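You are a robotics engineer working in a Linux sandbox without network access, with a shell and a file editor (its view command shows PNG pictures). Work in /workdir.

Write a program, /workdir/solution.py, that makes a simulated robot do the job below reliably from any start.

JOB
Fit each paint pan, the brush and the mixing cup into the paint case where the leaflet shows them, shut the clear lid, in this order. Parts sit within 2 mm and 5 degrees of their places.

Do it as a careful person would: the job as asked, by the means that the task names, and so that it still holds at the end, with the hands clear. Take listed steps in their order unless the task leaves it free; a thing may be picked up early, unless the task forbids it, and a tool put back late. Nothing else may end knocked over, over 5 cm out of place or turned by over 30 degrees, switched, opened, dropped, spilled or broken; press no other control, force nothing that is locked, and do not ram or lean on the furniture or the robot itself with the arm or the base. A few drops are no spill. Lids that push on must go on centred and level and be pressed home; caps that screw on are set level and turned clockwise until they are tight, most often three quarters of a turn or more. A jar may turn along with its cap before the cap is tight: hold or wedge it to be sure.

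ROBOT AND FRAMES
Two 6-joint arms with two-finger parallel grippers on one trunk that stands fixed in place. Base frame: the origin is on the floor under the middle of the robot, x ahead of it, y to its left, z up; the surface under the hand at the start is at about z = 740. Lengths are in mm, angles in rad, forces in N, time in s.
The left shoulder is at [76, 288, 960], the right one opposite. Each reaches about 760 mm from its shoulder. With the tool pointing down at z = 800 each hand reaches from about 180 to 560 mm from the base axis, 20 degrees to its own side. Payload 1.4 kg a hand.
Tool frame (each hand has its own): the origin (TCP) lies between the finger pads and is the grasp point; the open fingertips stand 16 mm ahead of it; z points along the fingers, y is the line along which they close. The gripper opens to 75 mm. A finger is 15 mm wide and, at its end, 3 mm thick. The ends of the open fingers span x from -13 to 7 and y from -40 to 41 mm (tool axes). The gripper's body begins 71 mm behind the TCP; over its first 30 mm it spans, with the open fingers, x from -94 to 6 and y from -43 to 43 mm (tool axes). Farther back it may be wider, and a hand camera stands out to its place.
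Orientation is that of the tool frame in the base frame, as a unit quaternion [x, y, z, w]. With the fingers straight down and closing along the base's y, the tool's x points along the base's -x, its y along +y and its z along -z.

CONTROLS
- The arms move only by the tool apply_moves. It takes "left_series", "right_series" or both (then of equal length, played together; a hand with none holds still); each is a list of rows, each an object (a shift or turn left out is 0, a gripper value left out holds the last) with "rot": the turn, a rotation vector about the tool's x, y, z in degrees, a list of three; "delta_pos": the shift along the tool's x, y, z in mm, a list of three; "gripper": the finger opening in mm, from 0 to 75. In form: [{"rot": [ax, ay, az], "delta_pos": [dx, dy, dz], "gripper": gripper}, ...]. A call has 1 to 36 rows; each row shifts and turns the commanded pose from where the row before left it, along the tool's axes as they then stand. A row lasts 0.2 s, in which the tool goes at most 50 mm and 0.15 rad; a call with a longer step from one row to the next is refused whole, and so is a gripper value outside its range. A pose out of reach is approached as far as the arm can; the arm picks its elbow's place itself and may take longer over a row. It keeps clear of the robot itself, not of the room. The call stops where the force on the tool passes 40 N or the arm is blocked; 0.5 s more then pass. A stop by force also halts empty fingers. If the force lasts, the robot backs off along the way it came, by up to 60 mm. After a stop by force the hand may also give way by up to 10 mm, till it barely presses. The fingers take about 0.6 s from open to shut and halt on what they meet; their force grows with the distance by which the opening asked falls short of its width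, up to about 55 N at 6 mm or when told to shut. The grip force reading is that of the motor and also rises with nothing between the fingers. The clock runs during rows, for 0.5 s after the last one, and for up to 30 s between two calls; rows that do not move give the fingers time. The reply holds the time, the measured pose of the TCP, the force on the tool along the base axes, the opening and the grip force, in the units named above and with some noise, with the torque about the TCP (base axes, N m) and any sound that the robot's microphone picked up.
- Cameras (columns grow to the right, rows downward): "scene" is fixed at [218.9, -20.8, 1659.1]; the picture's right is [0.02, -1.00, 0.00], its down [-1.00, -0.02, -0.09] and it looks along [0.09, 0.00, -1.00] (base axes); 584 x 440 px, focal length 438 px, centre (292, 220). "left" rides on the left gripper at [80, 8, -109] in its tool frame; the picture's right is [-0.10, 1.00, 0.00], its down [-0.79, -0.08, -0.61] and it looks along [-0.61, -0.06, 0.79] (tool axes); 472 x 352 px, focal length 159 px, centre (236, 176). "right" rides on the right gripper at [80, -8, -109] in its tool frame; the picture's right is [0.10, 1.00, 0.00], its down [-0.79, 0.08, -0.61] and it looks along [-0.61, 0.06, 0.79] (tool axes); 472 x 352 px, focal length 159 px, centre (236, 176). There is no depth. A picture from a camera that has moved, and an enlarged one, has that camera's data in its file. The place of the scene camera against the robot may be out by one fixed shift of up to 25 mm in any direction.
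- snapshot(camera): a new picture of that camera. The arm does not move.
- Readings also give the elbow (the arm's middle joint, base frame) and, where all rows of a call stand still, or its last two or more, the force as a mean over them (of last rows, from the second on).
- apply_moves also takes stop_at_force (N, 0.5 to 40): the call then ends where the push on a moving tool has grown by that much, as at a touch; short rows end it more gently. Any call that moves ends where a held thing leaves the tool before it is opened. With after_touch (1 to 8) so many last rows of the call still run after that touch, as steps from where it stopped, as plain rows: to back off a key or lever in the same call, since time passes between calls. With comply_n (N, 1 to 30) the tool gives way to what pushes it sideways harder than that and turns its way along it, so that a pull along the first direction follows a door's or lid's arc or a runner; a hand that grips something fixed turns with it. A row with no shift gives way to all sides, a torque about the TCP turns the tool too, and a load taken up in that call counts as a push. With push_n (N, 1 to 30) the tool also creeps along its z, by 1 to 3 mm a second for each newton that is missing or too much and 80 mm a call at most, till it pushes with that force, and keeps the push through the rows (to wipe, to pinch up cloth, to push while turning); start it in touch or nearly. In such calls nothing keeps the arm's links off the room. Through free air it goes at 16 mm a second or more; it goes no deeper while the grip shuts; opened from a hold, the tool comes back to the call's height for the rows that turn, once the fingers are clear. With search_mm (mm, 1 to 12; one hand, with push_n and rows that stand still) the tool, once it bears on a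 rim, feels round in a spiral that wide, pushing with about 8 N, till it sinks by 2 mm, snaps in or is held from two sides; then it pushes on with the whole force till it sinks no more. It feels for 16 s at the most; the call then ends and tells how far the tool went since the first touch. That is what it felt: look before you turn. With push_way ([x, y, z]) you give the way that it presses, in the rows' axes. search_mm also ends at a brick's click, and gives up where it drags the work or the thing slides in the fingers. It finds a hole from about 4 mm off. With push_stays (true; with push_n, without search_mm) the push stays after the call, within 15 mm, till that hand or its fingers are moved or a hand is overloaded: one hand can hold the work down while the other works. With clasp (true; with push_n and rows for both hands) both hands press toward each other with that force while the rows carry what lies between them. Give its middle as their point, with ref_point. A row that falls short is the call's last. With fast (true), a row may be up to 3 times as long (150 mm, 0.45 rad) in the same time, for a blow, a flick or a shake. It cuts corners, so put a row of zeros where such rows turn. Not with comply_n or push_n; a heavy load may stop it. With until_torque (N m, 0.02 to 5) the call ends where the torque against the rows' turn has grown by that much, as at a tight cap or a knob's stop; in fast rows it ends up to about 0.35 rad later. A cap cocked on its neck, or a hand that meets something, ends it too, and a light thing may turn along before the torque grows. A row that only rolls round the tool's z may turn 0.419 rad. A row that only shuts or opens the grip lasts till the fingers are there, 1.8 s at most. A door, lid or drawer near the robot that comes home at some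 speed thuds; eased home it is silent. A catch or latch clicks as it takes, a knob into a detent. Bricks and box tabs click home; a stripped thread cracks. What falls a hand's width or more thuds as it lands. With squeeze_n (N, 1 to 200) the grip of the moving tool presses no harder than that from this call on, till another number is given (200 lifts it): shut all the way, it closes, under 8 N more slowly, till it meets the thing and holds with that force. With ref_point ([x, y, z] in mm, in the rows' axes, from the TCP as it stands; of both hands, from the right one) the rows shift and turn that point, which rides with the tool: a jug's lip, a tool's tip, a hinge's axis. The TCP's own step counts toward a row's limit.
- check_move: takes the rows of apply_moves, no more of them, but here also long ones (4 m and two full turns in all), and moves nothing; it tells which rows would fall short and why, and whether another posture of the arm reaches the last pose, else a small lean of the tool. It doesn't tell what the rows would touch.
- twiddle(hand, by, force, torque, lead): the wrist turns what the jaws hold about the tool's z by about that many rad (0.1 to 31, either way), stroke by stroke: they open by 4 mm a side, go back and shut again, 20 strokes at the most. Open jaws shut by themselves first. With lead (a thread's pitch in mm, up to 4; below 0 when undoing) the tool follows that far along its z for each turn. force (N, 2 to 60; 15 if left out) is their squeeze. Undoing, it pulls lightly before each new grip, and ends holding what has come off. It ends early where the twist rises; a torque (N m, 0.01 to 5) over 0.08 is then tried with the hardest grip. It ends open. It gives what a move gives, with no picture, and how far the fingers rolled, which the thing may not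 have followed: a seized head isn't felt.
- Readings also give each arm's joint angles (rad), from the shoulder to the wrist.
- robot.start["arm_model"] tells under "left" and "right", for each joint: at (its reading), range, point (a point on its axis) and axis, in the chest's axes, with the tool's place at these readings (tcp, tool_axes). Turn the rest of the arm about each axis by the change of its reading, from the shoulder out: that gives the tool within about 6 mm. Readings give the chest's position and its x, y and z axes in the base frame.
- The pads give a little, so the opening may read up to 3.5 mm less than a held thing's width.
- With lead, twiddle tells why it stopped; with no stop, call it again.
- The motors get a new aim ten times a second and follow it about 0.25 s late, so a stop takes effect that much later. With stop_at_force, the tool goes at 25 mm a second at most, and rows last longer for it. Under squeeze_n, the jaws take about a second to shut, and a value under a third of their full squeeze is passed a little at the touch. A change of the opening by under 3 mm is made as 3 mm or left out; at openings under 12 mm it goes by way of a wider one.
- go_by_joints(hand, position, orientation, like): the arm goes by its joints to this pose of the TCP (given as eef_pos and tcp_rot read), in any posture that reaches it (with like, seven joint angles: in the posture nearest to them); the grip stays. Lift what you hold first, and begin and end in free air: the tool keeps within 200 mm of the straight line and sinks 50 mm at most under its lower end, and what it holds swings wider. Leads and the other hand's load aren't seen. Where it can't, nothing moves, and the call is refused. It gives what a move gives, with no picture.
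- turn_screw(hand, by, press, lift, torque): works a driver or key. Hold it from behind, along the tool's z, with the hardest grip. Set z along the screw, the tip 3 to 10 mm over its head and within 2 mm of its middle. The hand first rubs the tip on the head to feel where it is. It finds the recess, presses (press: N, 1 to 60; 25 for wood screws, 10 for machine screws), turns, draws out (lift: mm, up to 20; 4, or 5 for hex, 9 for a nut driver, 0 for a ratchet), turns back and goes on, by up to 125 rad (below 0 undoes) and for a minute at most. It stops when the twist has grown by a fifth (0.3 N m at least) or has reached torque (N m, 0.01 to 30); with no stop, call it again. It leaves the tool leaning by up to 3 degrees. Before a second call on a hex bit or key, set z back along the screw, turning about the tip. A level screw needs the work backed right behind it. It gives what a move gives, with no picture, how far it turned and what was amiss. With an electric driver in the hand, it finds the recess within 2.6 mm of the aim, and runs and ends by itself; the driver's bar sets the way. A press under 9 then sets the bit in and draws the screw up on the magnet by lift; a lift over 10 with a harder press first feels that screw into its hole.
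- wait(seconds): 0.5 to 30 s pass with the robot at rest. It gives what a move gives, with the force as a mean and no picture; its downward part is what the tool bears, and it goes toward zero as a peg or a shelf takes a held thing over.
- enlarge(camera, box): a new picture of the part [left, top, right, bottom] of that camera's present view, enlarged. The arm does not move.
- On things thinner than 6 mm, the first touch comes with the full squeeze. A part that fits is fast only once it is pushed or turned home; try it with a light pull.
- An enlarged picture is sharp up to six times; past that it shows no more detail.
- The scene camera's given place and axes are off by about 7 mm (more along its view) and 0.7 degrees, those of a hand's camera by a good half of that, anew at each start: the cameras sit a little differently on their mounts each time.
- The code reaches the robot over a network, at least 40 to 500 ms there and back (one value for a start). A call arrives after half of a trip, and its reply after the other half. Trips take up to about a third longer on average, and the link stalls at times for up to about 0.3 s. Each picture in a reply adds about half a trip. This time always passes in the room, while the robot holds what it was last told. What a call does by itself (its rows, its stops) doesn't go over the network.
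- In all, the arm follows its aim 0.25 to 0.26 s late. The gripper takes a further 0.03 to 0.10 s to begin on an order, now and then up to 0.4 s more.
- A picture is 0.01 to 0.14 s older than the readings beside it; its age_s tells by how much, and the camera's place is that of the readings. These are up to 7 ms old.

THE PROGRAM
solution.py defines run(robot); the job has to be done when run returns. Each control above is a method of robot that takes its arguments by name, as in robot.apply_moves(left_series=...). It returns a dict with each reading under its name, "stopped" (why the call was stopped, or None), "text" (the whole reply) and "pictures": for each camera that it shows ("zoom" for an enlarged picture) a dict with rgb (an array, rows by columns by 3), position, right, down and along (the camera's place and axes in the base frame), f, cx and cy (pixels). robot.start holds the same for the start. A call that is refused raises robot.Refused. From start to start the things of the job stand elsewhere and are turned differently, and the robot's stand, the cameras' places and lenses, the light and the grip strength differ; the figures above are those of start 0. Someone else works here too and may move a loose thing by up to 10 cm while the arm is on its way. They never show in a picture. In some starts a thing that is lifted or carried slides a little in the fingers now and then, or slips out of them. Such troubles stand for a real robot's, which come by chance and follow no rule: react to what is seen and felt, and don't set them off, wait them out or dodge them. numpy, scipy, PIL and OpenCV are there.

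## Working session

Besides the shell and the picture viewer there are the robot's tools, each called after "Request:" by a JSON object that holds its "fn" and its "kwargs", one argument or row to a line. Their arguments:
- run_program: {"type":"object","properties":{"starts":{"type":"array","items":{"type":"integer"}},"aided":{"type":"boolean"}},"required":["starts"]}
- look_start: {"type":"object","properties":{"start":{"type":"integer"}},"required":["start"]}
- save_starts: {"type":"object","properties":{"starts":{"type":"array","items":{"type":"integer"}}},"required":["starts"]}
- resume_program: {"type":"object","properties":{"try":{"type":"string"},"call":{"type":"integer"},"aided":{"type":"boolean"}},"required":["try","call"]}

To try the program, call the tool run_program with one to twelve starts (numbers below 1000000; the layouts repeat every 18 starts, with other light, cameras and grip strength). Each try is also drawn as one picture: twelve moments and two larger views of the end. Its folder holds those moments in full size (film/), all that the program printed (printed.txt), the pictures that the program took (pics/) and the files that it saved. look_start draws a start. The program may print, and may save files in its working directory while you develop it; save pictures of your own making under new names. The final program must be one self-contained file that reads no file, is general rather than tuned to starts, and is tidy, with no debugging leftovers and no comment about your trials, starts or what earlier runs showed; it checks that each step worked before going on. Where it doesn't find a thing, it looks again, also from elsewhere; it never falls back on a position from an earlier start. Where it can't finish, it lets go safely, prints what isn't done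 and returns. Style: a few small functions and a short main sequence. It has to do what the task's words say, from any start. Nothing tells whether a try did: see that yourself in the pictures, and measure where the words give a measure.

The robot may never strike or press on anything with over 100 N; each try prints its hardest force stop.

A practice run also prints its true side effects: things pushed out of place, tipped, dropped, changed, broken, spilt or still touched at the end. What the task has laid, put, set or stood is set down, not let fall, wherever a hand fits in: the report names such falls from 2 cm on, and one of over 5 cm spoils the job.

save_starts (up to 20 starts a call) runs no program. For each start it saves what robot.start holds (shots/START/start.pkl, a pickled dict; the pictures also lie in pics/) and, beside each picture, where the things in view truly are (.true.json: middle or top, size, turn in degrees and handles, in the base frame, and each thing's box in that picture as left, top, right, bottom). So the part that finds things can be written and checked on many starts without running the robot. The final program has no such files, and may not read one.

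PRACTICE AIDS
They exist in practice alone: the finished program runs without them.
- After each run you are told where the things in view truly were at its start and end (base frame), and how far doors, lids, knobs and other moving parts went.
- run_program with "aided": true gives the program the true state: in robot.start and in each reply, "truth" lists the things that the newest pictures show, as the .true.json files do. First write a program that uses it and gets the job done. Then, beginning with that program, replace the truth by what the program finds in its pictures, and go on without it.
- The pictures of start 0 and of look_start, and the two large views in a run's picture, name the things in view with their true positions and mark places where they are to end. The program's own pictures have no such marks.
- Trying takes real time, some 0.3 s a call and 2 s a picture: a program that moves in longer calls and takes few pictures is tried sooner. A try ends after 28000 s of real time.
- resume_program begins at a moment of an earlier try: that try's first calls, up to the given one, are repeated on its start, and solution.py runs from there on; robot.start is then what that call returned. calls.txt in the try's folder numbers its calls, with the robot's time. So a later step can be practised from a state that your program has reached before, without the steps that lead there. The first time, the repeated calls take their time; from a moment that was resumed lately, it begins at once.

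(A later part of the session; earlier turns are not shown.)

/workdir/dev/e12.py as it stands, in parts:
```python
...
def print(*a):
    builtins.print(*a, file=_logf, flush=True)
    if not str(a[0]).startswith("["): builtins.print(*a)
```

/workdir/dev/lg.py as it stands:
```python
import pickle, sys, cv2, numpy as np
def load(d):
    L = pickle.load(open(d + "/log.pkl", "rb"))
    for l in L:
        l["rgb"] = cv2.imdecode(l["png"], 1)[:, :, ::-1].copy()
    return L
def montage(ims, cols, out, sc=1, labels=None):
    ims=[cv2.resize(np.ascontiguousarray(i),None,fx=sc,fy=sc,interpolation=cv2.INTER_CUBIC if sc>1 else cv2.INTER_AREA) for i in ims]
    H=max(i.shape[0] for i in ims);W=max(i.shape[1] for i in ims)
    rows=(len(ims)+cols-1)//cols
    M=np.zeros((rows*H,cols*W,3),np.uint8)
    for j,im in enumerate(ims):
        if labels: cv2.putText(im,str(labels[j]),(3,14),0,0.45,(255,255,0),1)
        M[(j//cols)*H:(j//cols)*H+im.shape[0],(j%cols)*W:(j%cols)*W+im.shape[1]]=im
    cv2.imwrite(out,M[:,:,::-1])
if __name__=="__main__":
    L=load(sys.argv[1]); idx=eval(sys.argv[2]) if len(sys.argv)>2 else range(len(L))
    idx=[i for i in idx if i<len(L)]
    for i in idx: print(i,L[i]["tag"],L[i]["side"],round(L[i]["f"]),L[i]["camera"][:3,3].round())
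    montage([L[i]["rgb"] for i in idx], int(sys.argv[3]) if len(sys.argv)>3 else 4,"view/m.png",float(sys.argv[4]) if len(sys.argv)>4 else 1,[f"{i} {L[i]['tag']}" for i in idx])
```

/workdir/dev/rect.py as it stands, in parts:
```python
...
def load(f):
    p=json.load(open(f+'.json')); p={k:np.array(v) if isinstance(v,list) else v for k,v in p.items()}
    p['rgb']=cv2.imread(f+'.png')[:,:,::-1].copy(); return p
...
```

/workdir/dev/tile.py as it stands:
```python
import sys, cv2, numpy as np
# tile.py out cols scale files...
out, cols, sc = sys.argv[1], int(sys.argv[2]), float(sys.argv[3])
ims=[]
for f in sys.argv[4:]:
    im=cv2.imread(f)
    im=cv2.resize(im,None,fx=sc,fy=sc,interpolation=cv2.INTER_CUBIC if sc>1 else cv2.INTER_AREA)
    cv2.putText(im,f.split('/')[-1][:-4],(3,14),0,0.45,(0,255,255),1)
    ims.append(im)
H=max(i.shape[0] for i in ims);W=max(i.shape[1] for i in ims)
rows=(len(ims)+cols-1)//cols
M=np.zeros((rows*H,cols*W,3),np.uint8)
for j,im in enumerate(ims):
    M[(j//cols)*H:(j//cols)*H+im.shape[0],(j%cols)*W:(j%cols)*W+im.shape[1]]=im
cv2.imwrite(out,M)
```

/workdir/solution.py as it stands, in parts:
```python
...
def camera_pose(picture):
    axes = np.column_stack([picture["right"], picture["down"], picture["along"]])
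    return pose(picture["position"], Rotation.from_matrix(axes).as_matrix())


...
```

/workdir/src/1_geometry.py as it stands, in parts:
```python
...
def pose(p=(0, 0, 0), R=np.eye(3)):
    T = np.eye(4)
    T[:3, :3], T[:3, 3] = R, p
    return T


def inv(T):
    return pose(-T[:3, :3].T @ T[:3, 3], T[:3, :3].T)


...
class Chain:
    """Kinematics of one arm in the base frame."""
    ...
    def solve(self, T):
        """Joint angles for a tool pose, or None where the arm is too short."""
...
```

View /workdir/runs/039_start114/film.png

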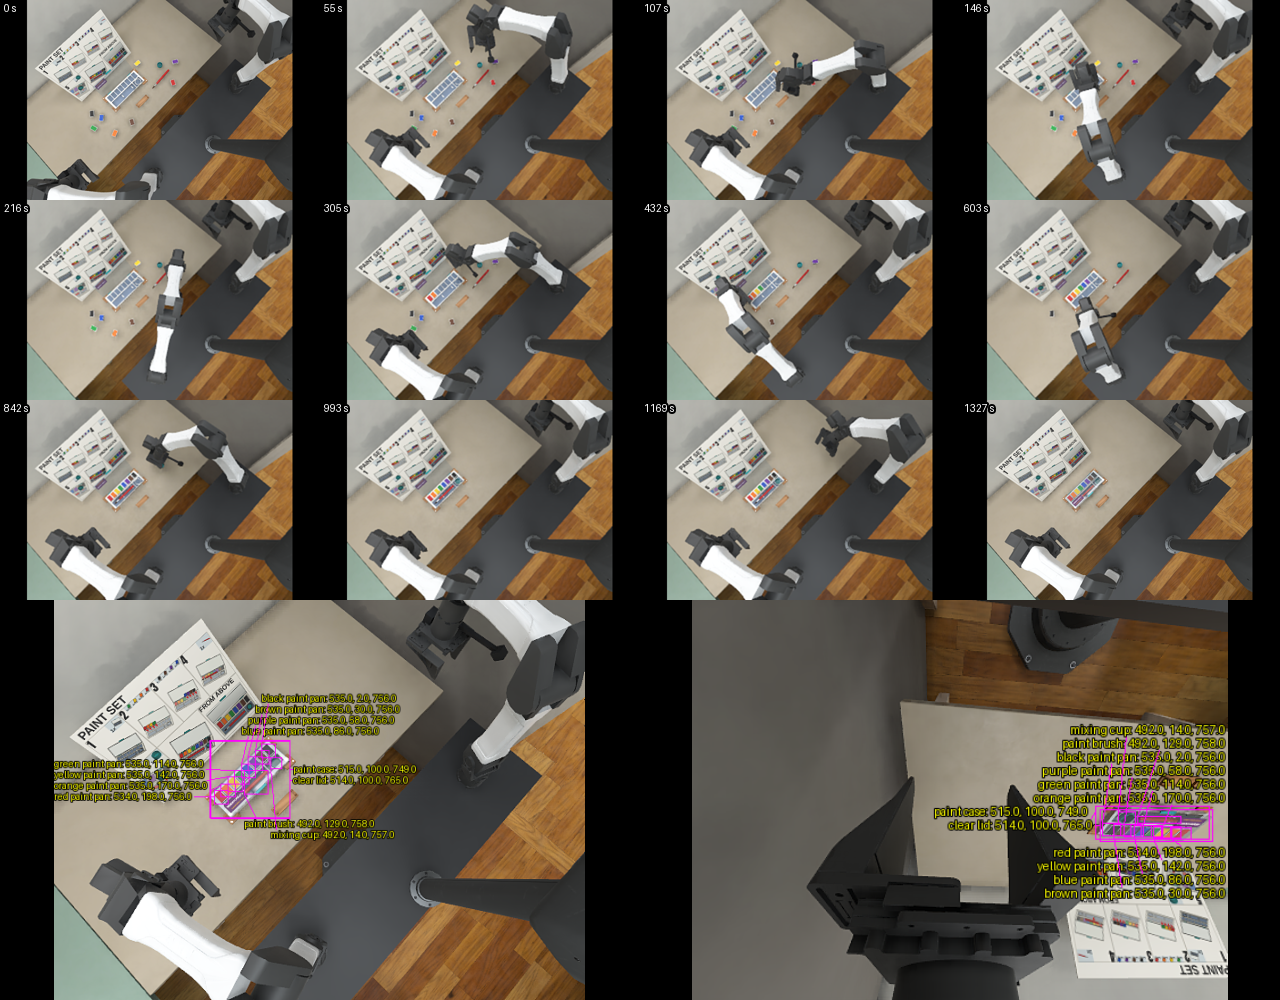

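View /workdir/runs/039_start109/film.png

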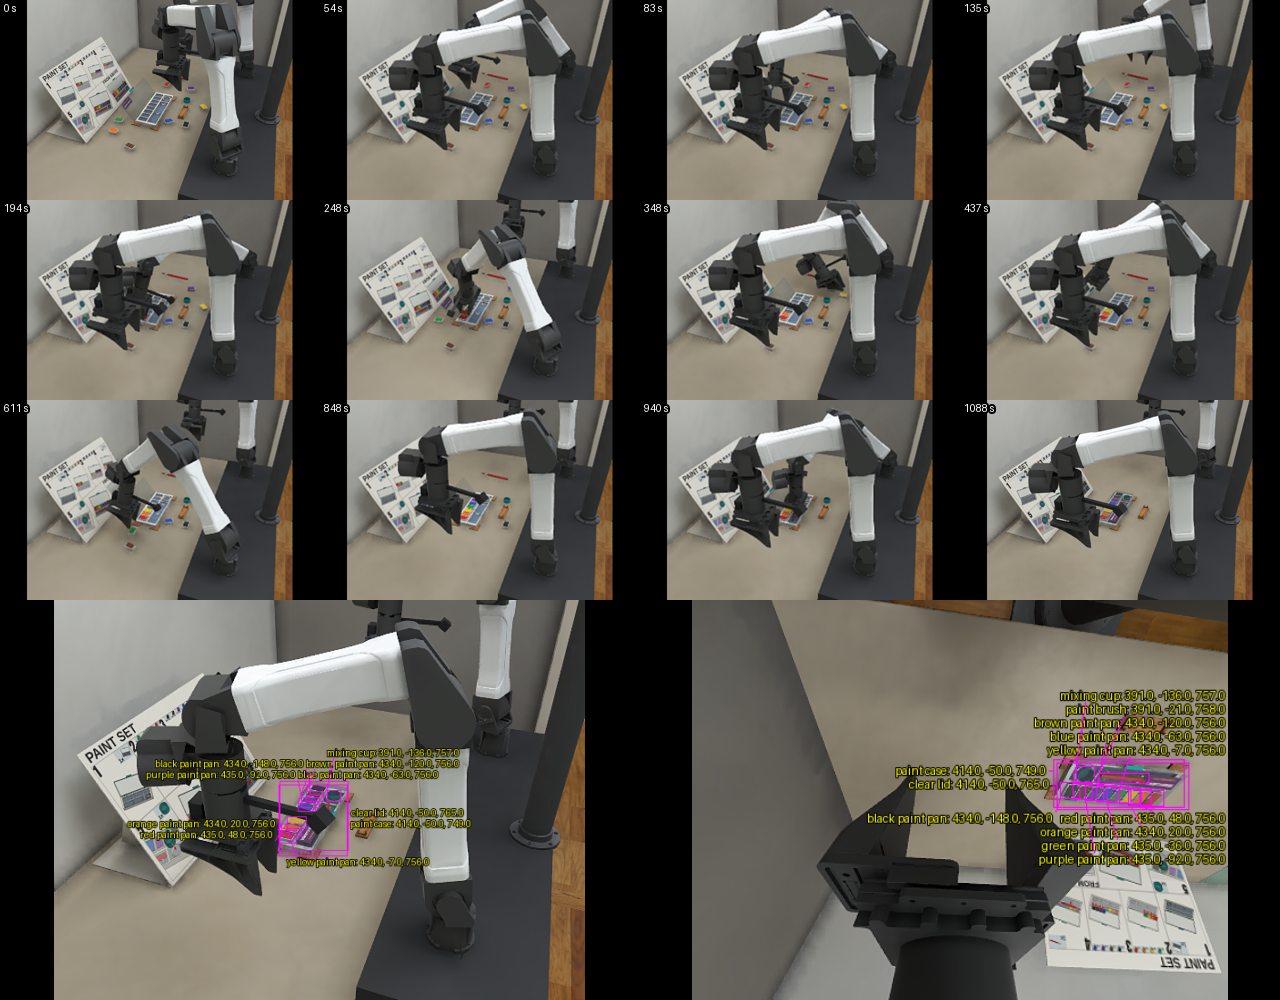

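```bash
cd /workdir && P=runs/039_start114/pics; python dev/tile.py view/a114.png 5 0.75 $(for n in 374_zoom 447_right 455_zoom 458_zoom 462_right 463_zoom 466_right 467_zoom 468_zoom 471_right 472_zoom 475_zoom 476_zoom 479_zoom 483_zoom 487_zoom 490_zoom 580_zoom 581_zoom 584_zoom 587_zoom 591_zoom 594_zoom 600_zoom 606_zoom; do echo $P/$n.png; done); P=runs/039_start109/pics; python dev/tile.py view/a109.png 3 1.2 $(for n in 235_left 245_right 253_right 256_right 258_right 260_right; do echo $P/$n.png; done); cat src/2_views.py
```

```text
# ---------------------------------------------------------------- pictures

def edge(a, b, dark, step=2.0, trim=1.5):
    """Rows of point, direction and way to the dark side along a straight edge."""
    a, d = np.array(a, float), np.subtract(b, a)
    shares = np.linspace(trim, norm(d) - trim, max(2, int(norm(d) / step))) / norm(d)
    return np.array([[a + s * d, d / norm(d), dark] for s in shares])


def frame(x0, x1, y0, y1, z, sign, step=2.0):
    """Edges of a level rectangle that is bright inside (sign 1) or outside (-1)."""
    return np.concatenate([edge((x, y0, z), (x, y1, z), s * sign * X, step) for x, s in ((x0, -1), (x1, 1))]
                          + [edge((x0, y, z), (x1, y, z), s * sign * Y, step) for y, s in ((y0, -1), (y1, 1))])


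def ring(centre, radius, sign, n=48):
    angles = np.arange(n) * 2 * np.pi / n
    out = np.column_stack([np.cos(angles), np.sin(angles), np.zeros(n)])
    return np.stack([centre + radius * out, np.cross(Z, out), sign * out], 1)


def sample(image, uv, outside=0):
    return cv2.remap(image, uv.astype("f4"), None, cv2.INTER_LINEAR, borderValue=outside)


class View:
    """A picture with its camera's pose, and a mask of what in it is not hidden."""

    def __init__(self, picture, camera):
        self.rgb, self.camera = cv2.GaussianBlur(picture["rgb"].astype("f4"), (0, 0), 0.6), camera
        self.f, self.centre = picture["f"], np.array([picture["cx"], picture["cy"]]) - 0.5
        self.free = np.ones(self.rgb.shape[:2], "f4")
        self.free[:3] = self.free[-3:] = self.free[:, :3] = self.free[:, -3:] = 0
        r, g, b = self.rgb.transpose(2, 0, 1)
        self.light = (r + g + b + 30) / 200
        self.tone = {"white": self.rgb.min(2), "teal": g + b - 2 * r, "red": 2 * r - g - b,
                     "blue": 2 * (b - r) / self.light, "purple": 2.5 * (np.minimum(r, b) - g) / self.light}

    def pixels(self, points):
        P = put(inv(self.camera), points)
        return self.f * P[..., :2] / np.maximum(P[..., 2:], 1.0) + self.centre

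    def scale(self, point):
        return self.f / norm(self.camera[:3, 3] - point)

    def colours(self, points):
        return sample(self.rgb, self.pixels(points).reshape(1, -1, 2)).reshape(np.shape(points))

    def on_plane(self, uv, z):
        rays = np.column_stack([(np.atleast_2d(uv) - self.centre) / self.f, np.ones(len(np.atleast_2d(uv)))])
        rays = rays @ self.camera[:3, :3].T
        return self.camera[:3, 3] + rays * ((z - self.camera[2, 3]) / np.minimum(rays[:, 2:], -1e-3))

    def shows(self, points, free=None):
        return sample(self.free if free is None else free, self.pixels(points)[None])[0] > 0.99

    def without(self, bodies, free=None):
        """The mask less what these convex bodies cover."""
        free = (self.free if free is None else free).copy()
        for points in bodies:
            ahead = points[put(inv(self.camera), points)[:, 2] > 8]
            if len(ahead) > 2:
                cv2.fillConvexPoly(free, cv2.convexHull(self.pixels(ahead).round().astype("i4")), 0)
        return free

    def steps(self, tone, T, edges, reach, free):
        """For each edge point the picture's normal and how far off the step from bright to dark lies."""
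        P = put(T, edges[:, 0])
        uv = self.pixels(P)
        along = self.pixels(P + 0.1 * edges[:, 1] @ T[:3, :3].T) - uv
        along /= np.maximum(np.linalg.norm(along, axis=1), 1e-9)[:, None]
        n = along[:, ::-1] * [1, -1]
        n *= np.sign(((self.pixels(P + 0.1 * edges[:, 2] @ T[:3, :3].T) - uv) * n).sum(1))[:, None]
        ks = np.arange(-int(reach) - 2, int(reach) + 3)
        line = uv[:, None] + ks[None, :, None] * n[:, None]
        profile = sum(sample(self.tone[tone], line + s * along[:, None]) for s in (-1, 0, 1)) / 3
        slope = (profile[:, :-2] - profile[:, 2:]) / 2
        mid = slope[:, 1:-1]
        peak = (mid >= slope[:, :-2]) & (mid >= slope[:, 2:]) & (mid > 4)
        i, k = np.arange(len(P)), np.argmax(peak * mid * np.exp(-(ks[2:-2] / reach) ** 2), 1)
        a, b, c = slope[i, k], slope[i, k + 1], slope[i, k + 2]
        offset = ks[k + 2] + 0.5 * (a - c) / np.minimum(a - 2 * b + c, -1e-6)
        seen = self.shows(P, free)
        return n[seen], np.where(peak[i, k], offset, 99.0)[seen], edges[seen, 0]

    def fit(self, tone, guess, edges, doubt, reaches, start=None, free=None):
        """Pose at which the edges lie on the picture's, the share of them that do, and its covariance."""
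        x = np.r_[np.zeros(6) if start is None else twist(inv(guess) @ start), 0.0]
        prior = np.diag([0, 0, 0, 0, 0, 0, 20.0])
        prior[:6, :6] = np.linalg.inv(doubt)
        for reach in np.maximum(2, reaches):
            T = guess @ nudge(x)
            n, offset, points = self.steps(tone, T, edges(inv(T) @ self.camera[:, 3]), reach, free)
            if len(n) < 16:
                return guess, 0.0, doubt
            uv = self.pixels(put(T, points))
            moved = [self.pixels(put(guess @ nudge(x[:6] + 1e-4 * d), points)) for d in np.eye(6)]
            J = np.column_stack([((m - uv) * n).sum(1) * 1e4 for m in moved] + [np.ones(len(n))])
            offset, step = offset - x[6], np.zeros(7)
            for k in range(2, 7):
                weight = (offset < 50) / (1 + ((offset - J @ step) * k / reach) ** 2)
                information = (J.T * weight) @ J + prior
                step = np.linalg.solve(information, (J.T * weight) @ offset - prior @ x)
            x = x + step
        return guess @ nudge(x), np.mean(abs(offset - J @ step) < 1.0), np.linalg.inv(information)[:6, :6]

    def likely(self, image, guess, doubt, points, signs, free, n=2500):
        """The poses, best first, at which the picture's values at the points agree most with the signs."""
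        xs, signs = RANDOM.multivariate_normal(np.zeros(6), doubt, n), signs - signs.mean()
        for k in range(5):
            turns = Rotation.from_rotvec(xs[:, 3:]).as_matrix()
            uv = self.pixels(put(guess, points @ turns.transpose(0, 2, 1) + xs[:, None, :3]))
            values, seen = sample(image, uv), sample(free, uv)
            values = seen * (values - (values * seen).sum(1, keepdims=True) / (seen.sum(1, keepdims=True) + 1e-6))
            scores = values @ signs / (np.linalg.norm(values, axis=1) + 10) / norm(signs)
            order = np.argsort(-scores)[:n // 25]
            best, xs = xs[order], np.repeat(xs[order], 25, 0)
            xs[np.arange(len(xs)) % 25 > 0] += RANDOM.multivariate_normal(np.zeros(6), doubt / 3 ** (k + 1.5), len(best) * 24)
        return [guess @ nudge(x) for x in best], scores.max()
```

View /workdir/view/a114.png

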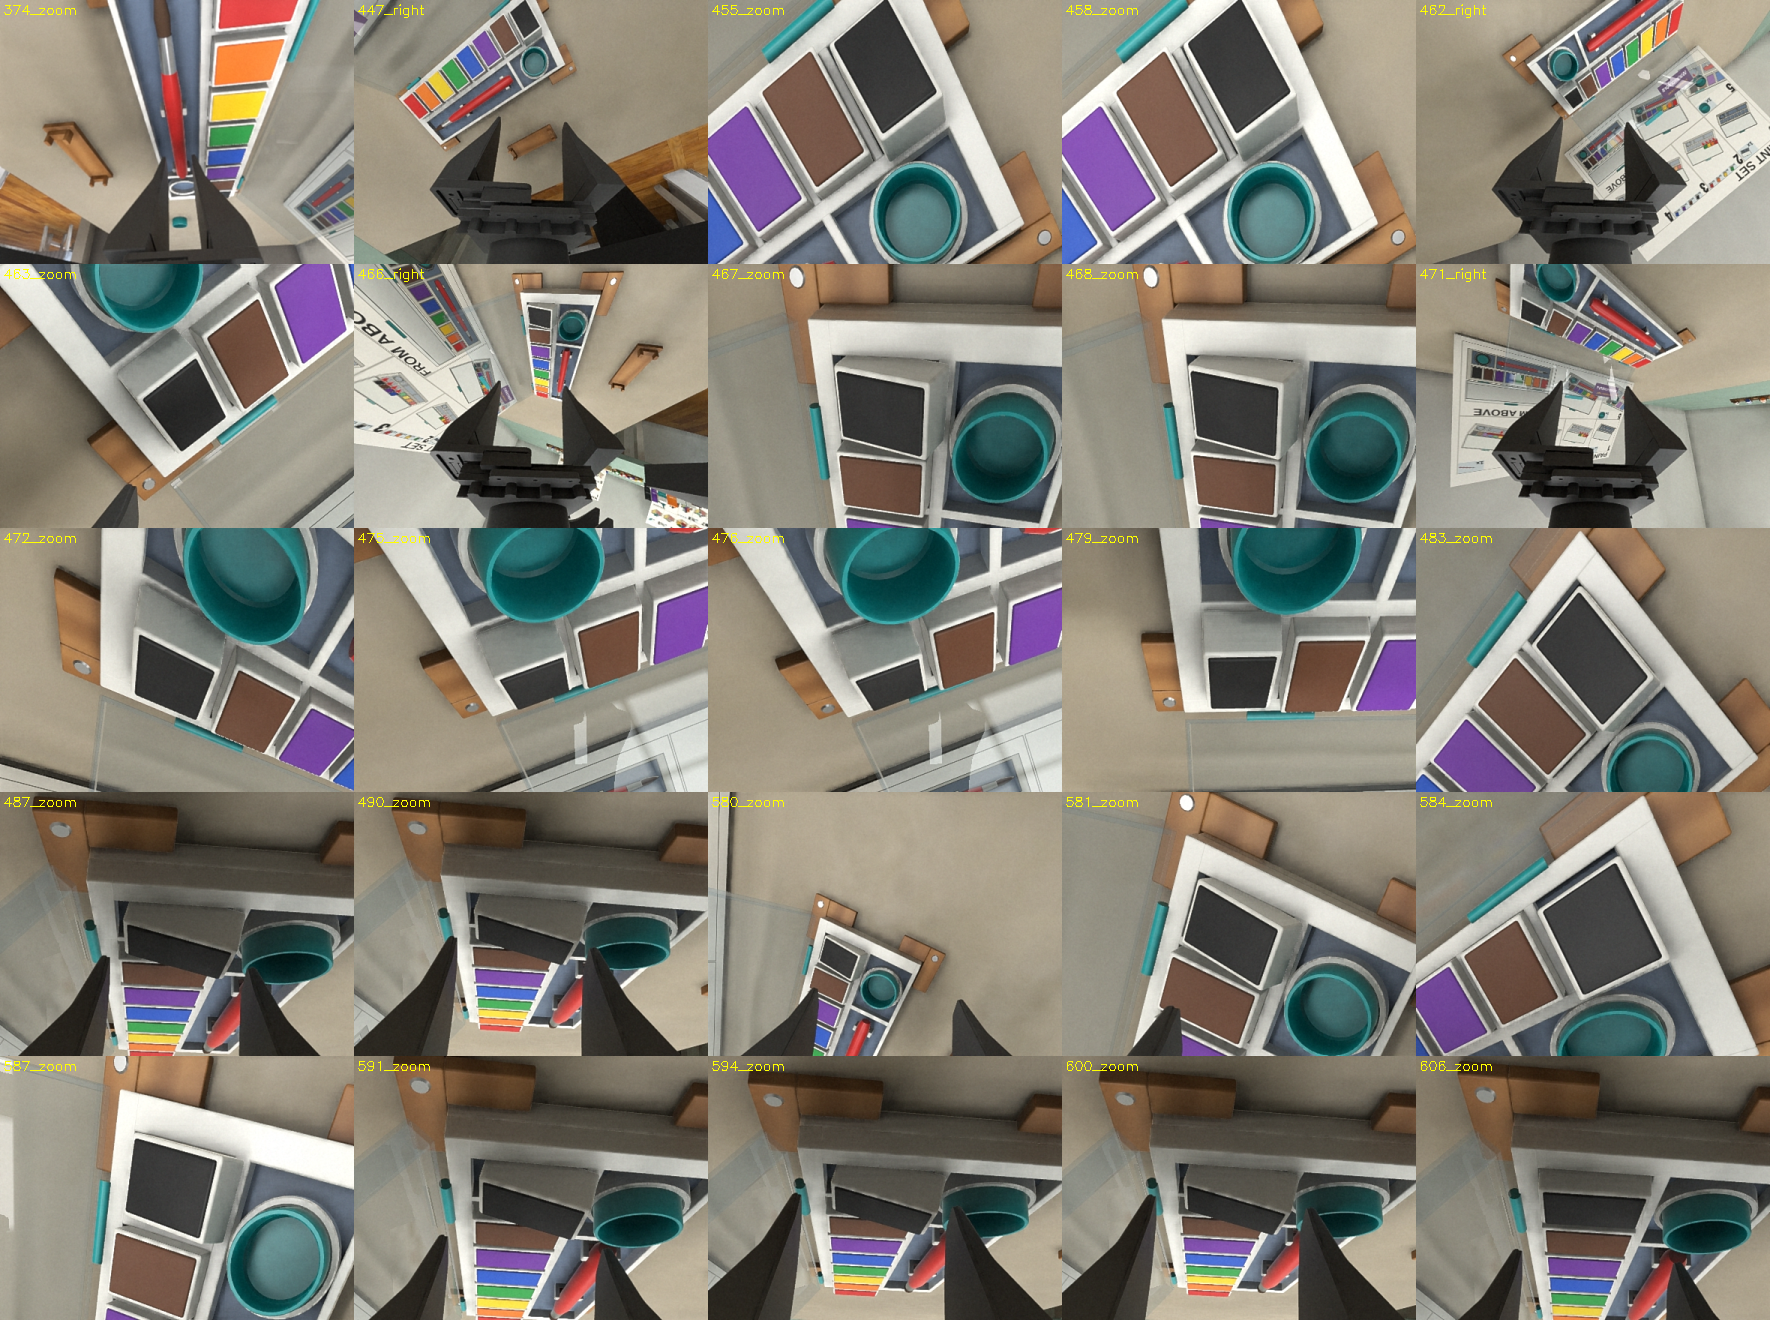

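View /workdir/view/a109.png

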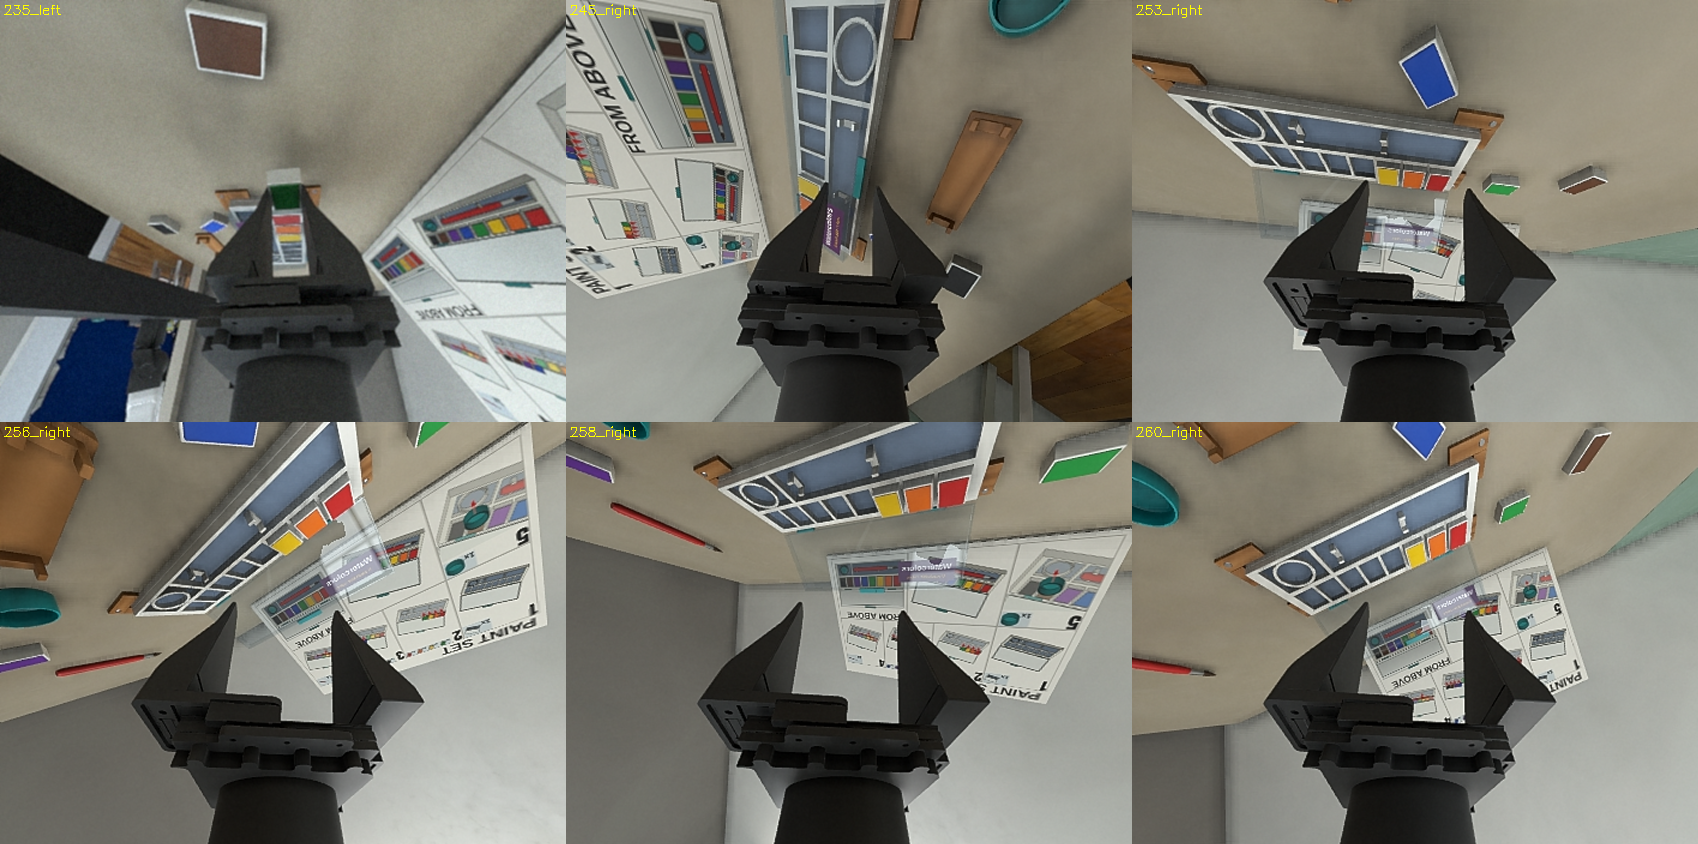

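```bash
cd /workdir && P=runs/039_start114/pics; python dev/tile.py view/b114.png 4 1.0 $(for n in 337_zoom 341_zoom 386_zoom 389_zoom 393_right 394_zoom 402_zoom 406_right 415_zoom 422_zoom 426_right 427_zoom 434_zoom 438_zoom 444_right 445_zoom; do echo $P/$n.png; done); sed -n 336,402p runs/039_start114/calls.txt | tr '\n' ';'
```

```text
336 763.9 s enlarge;337 767.1 s apply_moves;338 775.0 s apply_moves;339 776.0 s apply_moves;340 781.0 s apply_moves;341 781.1 s snapshot;342 781.4 s enlarge;343 785.0 s apply_moves;344 785.8 s apply_moves;345 785.9 s enlarge;346 788.1 s apply_moves;347 790.7 s apply_moves;348 793.3 s apply_moves;349 793.4 s snapshot;350 793.6 s enlarge;351 797.1 s apply_moves;352 799.1 s apply_moves;353 801.4 s apply_moves;354 803.0 s apply_moves;355 810.8 s apply_moves;356 812.2 s apply_moves;357 812.3 s enlarge;358 814.3 s wait;359 815.6 s apply_moves;360 822.7 s apply_moves;361 822.7 s snapshot;362 826.7 s apply_moves;363 828.5 s apply_moves;364 829.7 s apply_moves;365 832.2 s apply_moves;366 833.4 s apply_moves;367 834.4 s apply_moves;368 838.1 s apply_moves;369 838.1 s snapshot;370 838.3 s enlarge;371 841.8 s apply_moves;372 842.6 s apply_moves;373 842.6 s enlarge;374 846.1 s apply_moves;375 846.9 s apply_moves;376 847.0 s enlarge;377 849.2 s apply_moves;378 851.6 s apply_moves;379 854.4 s apply_moves;380 854.5 s snapshot;381 854.7 s enlarge;382 858.0 s apply_moves;383 860.0 s apply_moves;384 862.4 s apply_moves;385 864.0 s apply_moves;386 871.8 s apply_moves;387 873.0 s apply_moves;388 873.0 s enlarge;389 875.1 s wait;390 876.1 s apply_moves;391 877.4 s apply_moves;392 877.4 s enlarge;393 879.1 s apply_moves;394 887.3 s apply_moves;395 889.1 s apply_moves;396 892.5 s apply_moves;397 892.6 s snapshot;398 892.8 s enlarge;399 898.1 s apply_moves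;400 898.2 s snapshot;401 898.4 s enlarge;402 898.6 s enlarge;
```

View /workdir/view/b114.png

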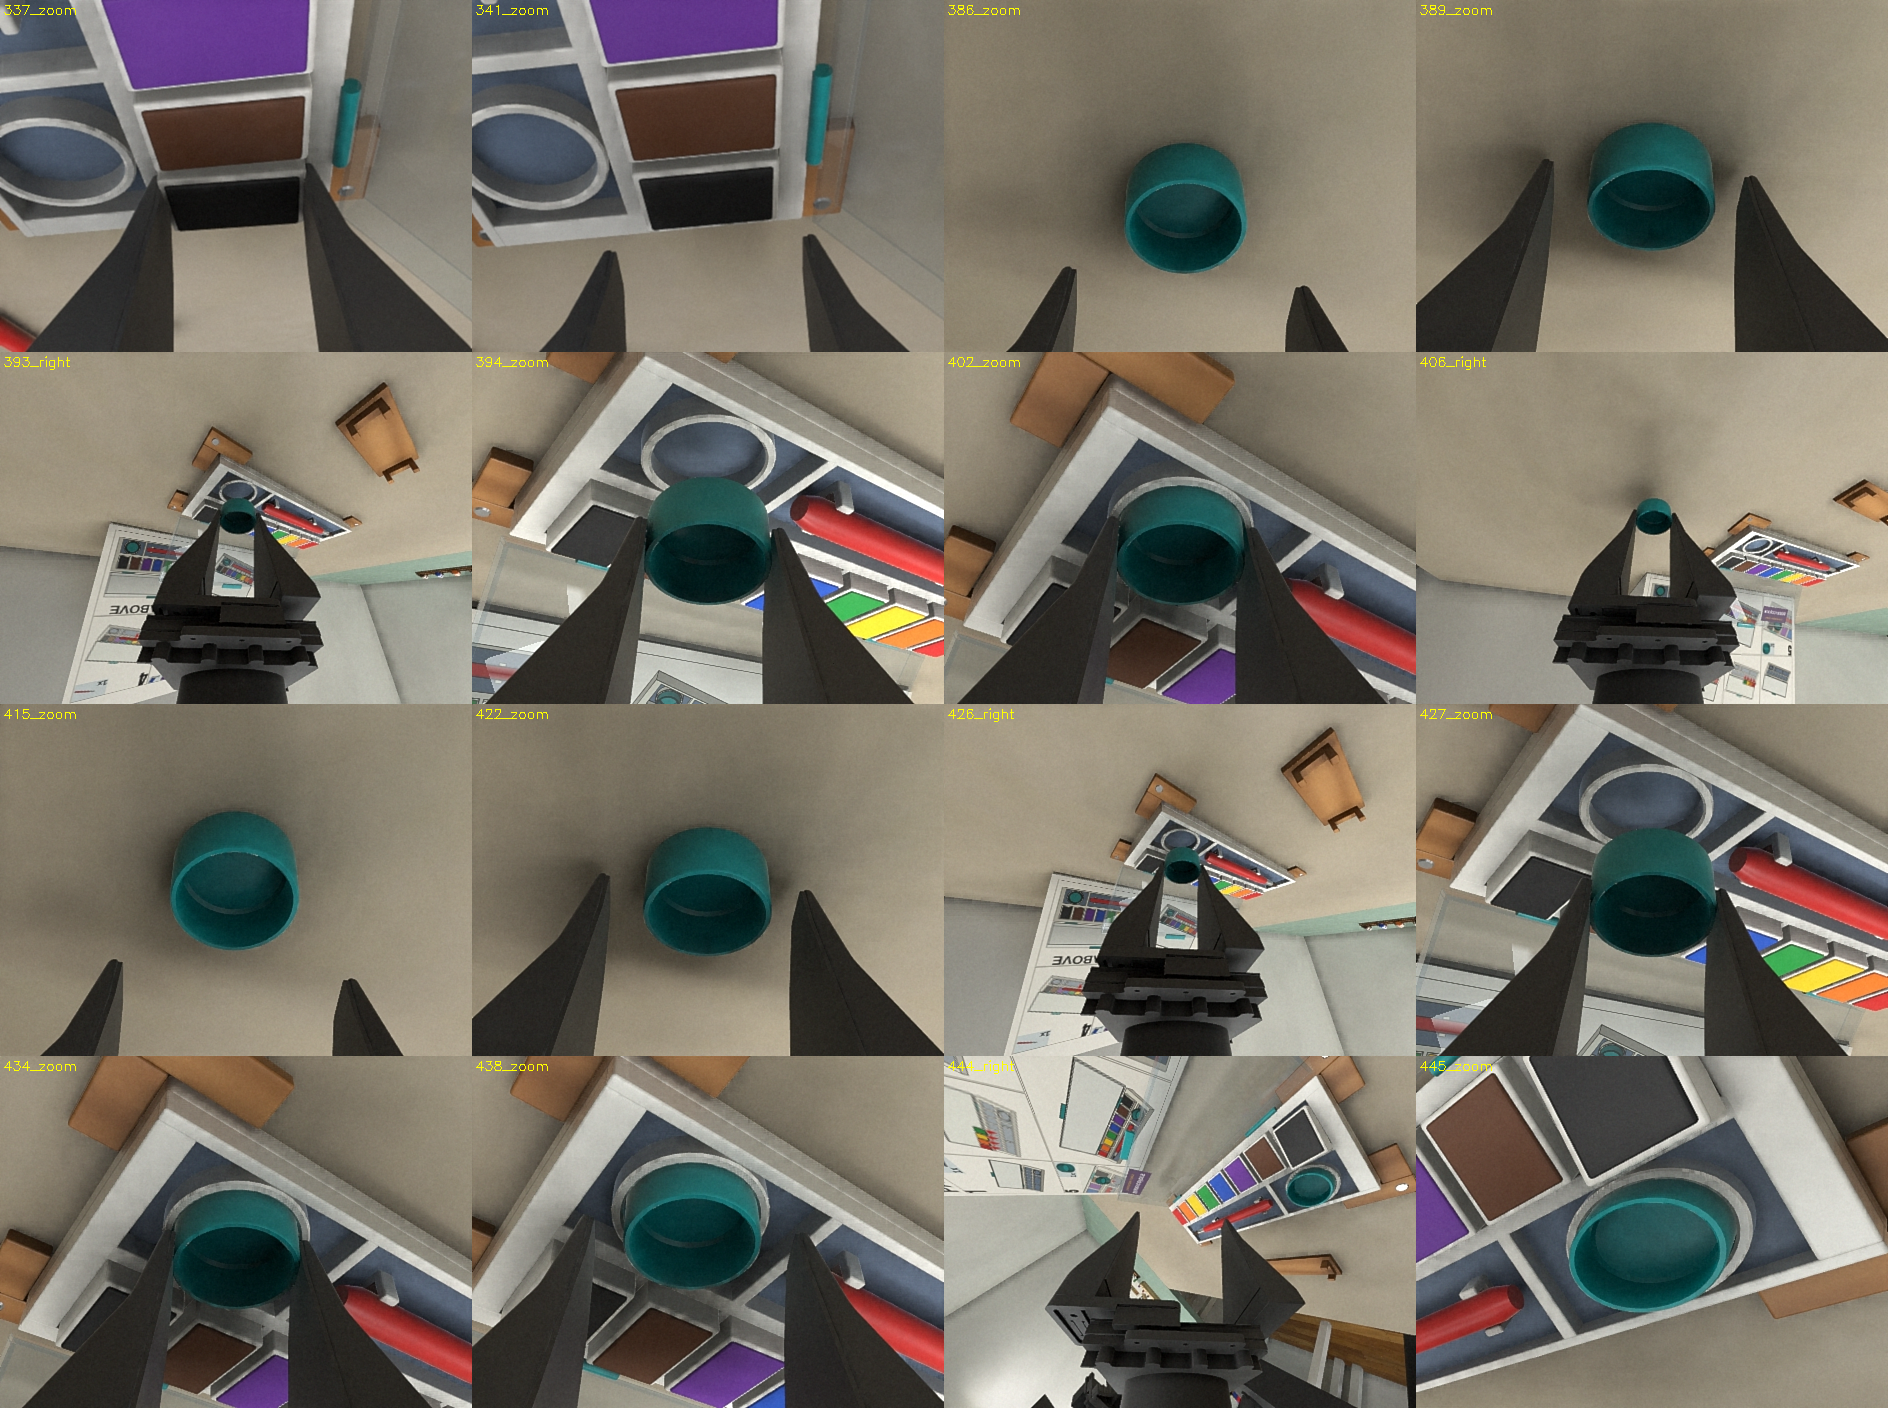

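```bash
cd /workdir && cp solution.py final_cc1a.py && cp -r src src_cc1a && cat src/1_geometry.py && cat > dev/t114.py <<'EOF'
exec(open("/workdir/dev/S.py").read())
st=pickle.load(open("/workdir/shots/6/start.pkl","rb"))
ch=Chain(st["arm_model"]["right"],st["chest position"])
read=pose(st["right_eef_pos"],Rotation.from_quat(st["right_tcp_rot"]).as_matrix())
mount=inv(read)@camera_pose(st["pictures"]["right"])
print(ch.range.T)
for n in ("394","402","427","434","438"):
    p=json.load(open(f"/workdir/runs/039_start114/pics/{n}_zoom.json"))
    T=camera_pose(p)@inv(mount)
    print(n,T[:3,3],[ch.solve(pose(h*Z)@T) for h in (0,20)])
EOF
python dev/t114.py; grep -n "arm.tool()" src/*.py
```

```text
"""Fits the paint pans, the brush and the mixing cup into the paint case and shuts its lid.

Places are kept in the case's frame: origin in the middle of its rim, x toward the hinge, z up.
The case is also the target by which each hand camera corrects its arm's readings.
"""
import contextlib
import functools
import itertools
from typing import Callable, NamedTuple

import cv2
import numpy as np
from scipy.spatial.transform import Rotation

X, Y, Z = np.eye(3)
DEG = np.pi / 180
RANDOM = np.random.default_rng(0)


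class Trouble(Exception):
    """A step that did not work."""


# ---------------------------------------------------------------- geometry

def norm(v):
    return float(np.linalg.norm(v))


def cross(a, b):
    return np.array([a[1] * b[2] - a[2] * b[1], a[2] * b[0] - a[0] * b[2], a[0] * b[1] - a[1] * b[0]])


def rot(vector):
    return cv2.Rodrigues(np.asarray(vector, float))[0]


def rotvec(R):
    return Rotation.from_matrix(R).as_rotvec()


def pose(p=(0, 0, 0), R=np.eye(3)):
    T = np.eye(4)
    T[:3, :3], T[:3, 3] = R, p
    return T


def inv(T):
    return pose(-T[:3, :3].T @ T[:3, 3], T[:3, :3].T)


def put(T, points):
    return np.asarray(points, float) @ T[:3, :3].T + T[:3, 3]


def nudge(x):
    """The pose for a shift and a turn, given as six numbers."""
    return pose(x[:3], rot(x[3:6]))


def twist(T):
    return np.r_[T[:3, 3], rotvec(T[:3, :3])]


def spread(shift, height, tilt, yaw):
    """Covariance of a pose from its doubts in mm and degrees."""
    return np.diag(np.square([shift, shift, height, tilt * DEG, tilt * DEG, yaw * DEG]))


def wrap(angle, period=2 * np.pi):
    return (angle + period / 2) % period - period / 2


def angle_about(axis, a, b):
    return np.arctan2(axis @ cross(a, b), a @ b - (axis @ a) * (axis @ b))


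def heading(T):
    return np.arctan2(T[1, 0], T[0, 0])


def level(T, pivot=0.0):
    """The pose set upright about the point at this height on its axis."""
    return pose(put(T, pivot * Z) - pivot * Z, rot(Z * heading(T)))


def grid(xs, ys, zs):
    return np.array(list(itertools.product(xs, ys, zs)), float)


def downward(yaw=0.0, lean=0.0):
    """Tool axes: fingers down, turned by yaw, then leaning about the line along which they close."""
    return rot(Z * yaw) @ rot(-Y * lean) @ np.diag([-1.0, 1.0, -1.0])


class Chain:
    """Kinematics of one arm in the base frame."""
    JOINTS = [0, 1, 3, 4, 5, 6]

    def __init__(self, model, chest):
        self.at = np.array(model["at"])[self.JOINTS]
        self.range = np.array(model["range"])[self.JOINTS]
        self.point = np.array(model["point"])[self.JOINTS] + chest
        self.axis = np.array([np.divide(model["axis"][j], norm(model["axis"][j])) for j in self.JOINTS])
        self.tool = pose(np.add(model["tcp"], chest), Rotation.from_matrix(np.transpose(model["tool_axes"])).as_matrix())
        self.wrist = self.point[5] + self.axis[5] * ((self.point[4] - self.point[5]) @ self.axis[5])

    def links(self, q):
        turns = (rot(a * d) for a, d in zip(self.axis, q - self.at))
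        return list(itertools.accumulate((pose(p - R @ p, R) for p, R in zip(self.point, turns)), np.matmul))

    def forward(self, q):
        return self.links(q)[-1] @ self.tool

    def jacobian(self, q):
        links = self.links(q)
        tcp = put(links[-1], self.tool[:3, 3])
        axes = [L[:3, :3] @ a for L, a in zip(links, self.axis)]
        return np.array([np.r_[cross(a, tcp - put(L, p)), a] for L, a, p in zip(links, axes, self.point)]).T

    def solve(self, T):
        """Joint angles for a tool pose, or None where the arm is too short."""
        a, p, n = self.axis, self.point, self.axis[1]
        M = T @ inv(self.tool)
        wrist = put(M, self.wrist)
        waist = angle_about(a[0], self.wrist - p[0], wrist - p[0])
        back = rot(-a[0] * waist)
        wrist, R = back @ (wrist - p[0]) + p[0], back @ M[:3, :3]
        c, s = n @ a[5], n @ cross(a[4], a[5])
        swing = np.sign(s) * np.arcsin(np.clip(n @ R @ a[5] / np.hypot(c, s), -1, 1)) - np.arctan(c / s)
        pitch = angle_about(n, rot(a[4] * swing) @ a[5], R @ a[5])
        span = wrist - rot(n * pitch) @ (self.wrist - p[3]) - p[1]
        upper, fore = p[2] - p[1], p[3] - p[2]
        cosine = (span @ span - upper @ upper - fore @ fore) / (2 * norm(upper) * norm(fore))
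        if abs(cosine) >= 1:
            return None
        bend = angle_about(n, upper, fore)
        elbow = np.sign(bend) * np.arccos(cosine) - bend
        shoulder = angle_about(n, upper + rot(n * elbow) @ fore, span)
        roll = angle_about(a[5], a[4], (rot(n * pitch) @ rot(a[4] * swing)).T @ R @ a[4])
        middle = self.range.mean(1)
        return middle + wrap(self.at + [waist, shoulder, elbow, pitch - shoulder - elbow, swing, roll] - middle)
[[-2.58 -1.54  0.03 -1.54  0.03 -2.06]
 [ 3.02  2.06  3.05  1.54  3.11  2.06]]
394 [489.35   1.56 791.37] [array([0.61, 0.96, 1.19, 0.61, 1.57, 0.02]), array([0.61, 0.93, 1.16, 0.67, 1.57, 0.02])]
402 [486.68  -3.62 775.68] [array([0.61, 1.36, 0.43, 1.21, 1.6 , 0.04]), None]
427 [491.26   3.65 793.23] [array([0.61, 0.96, 1.16, 0.62, 1.57, 0.02]), array([0.61, 0.94, 1.13, 0.68, 1.57, 0.02])]
434 [488.95  -3.26 775.79] [array([0.61, 1.38, 0.38, 1.23, 1.6 , 0.03]), None]
438 [489.91  -2.58 777.25] [array([0.61, 1.4 , 0.34, 1.26, 1.6 , 0.03]), None]
src/5_bench.py:70:        held = [kind_of(self.held[0]).corners(arm.tool() @ self.held[1], 4.0)] if self.held else []
src/6_survey.py:25:    views, fingers = [], [arm.picture(put(arm.tool(), 5 * Z), 60)]
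src/6_survey.py:29:            fingers.append(arm.picture(put(arm.tool(), 5 * Z), 60))
src/7_job.py:108:        miss = (arm.tool() - seen @ grip)[:3, 3]
src/7_job.py:113:    offset = (inv(arm.tool()) @ seen @ grip)[:3, 3] * [1, 0, 1]
src/7_job.py:125:    view, doubt = close_view(bench, arm, name, arm.tool() @ inside), spread(2, 2, 4, 3)
src/7_job.py:126:    guess = arm.tool() @ inside
src/7_job.py:134:    bench.held = (name, inv(arm.tool()) @ T)
src/7_job.py:140:    T = arm.tool() @ inside
src/7_job.py:145:    arm.follow([pose(10 * Z) @ arm.tool(), above(kind_of(move.name), T) @ inv(inside)], 5)
src/7_job.py:154:    dip -= max(0, (arm.tool() - tool(1, dip))[2, 3])
src/7_job.py:181:        arm.follow([pose(20 * Z) @ arm.tool()], 5)
src/7_job.py:227:        name, T = bench.held[0], level(arm.tool() @ bench.held[1])
src/7_job.py:232:                arm.follow([drop @ arm.tool()], 4)
src/7_job.py:234:    arm.follow([pose(Z * np.clip(45 - arm.tool()[2, 3], 0, 36)) @ arm.tool()], 5)
src/7_job.py:243:            arm.follow([pose(10 * Z) @ arm.tool()], 4)
```

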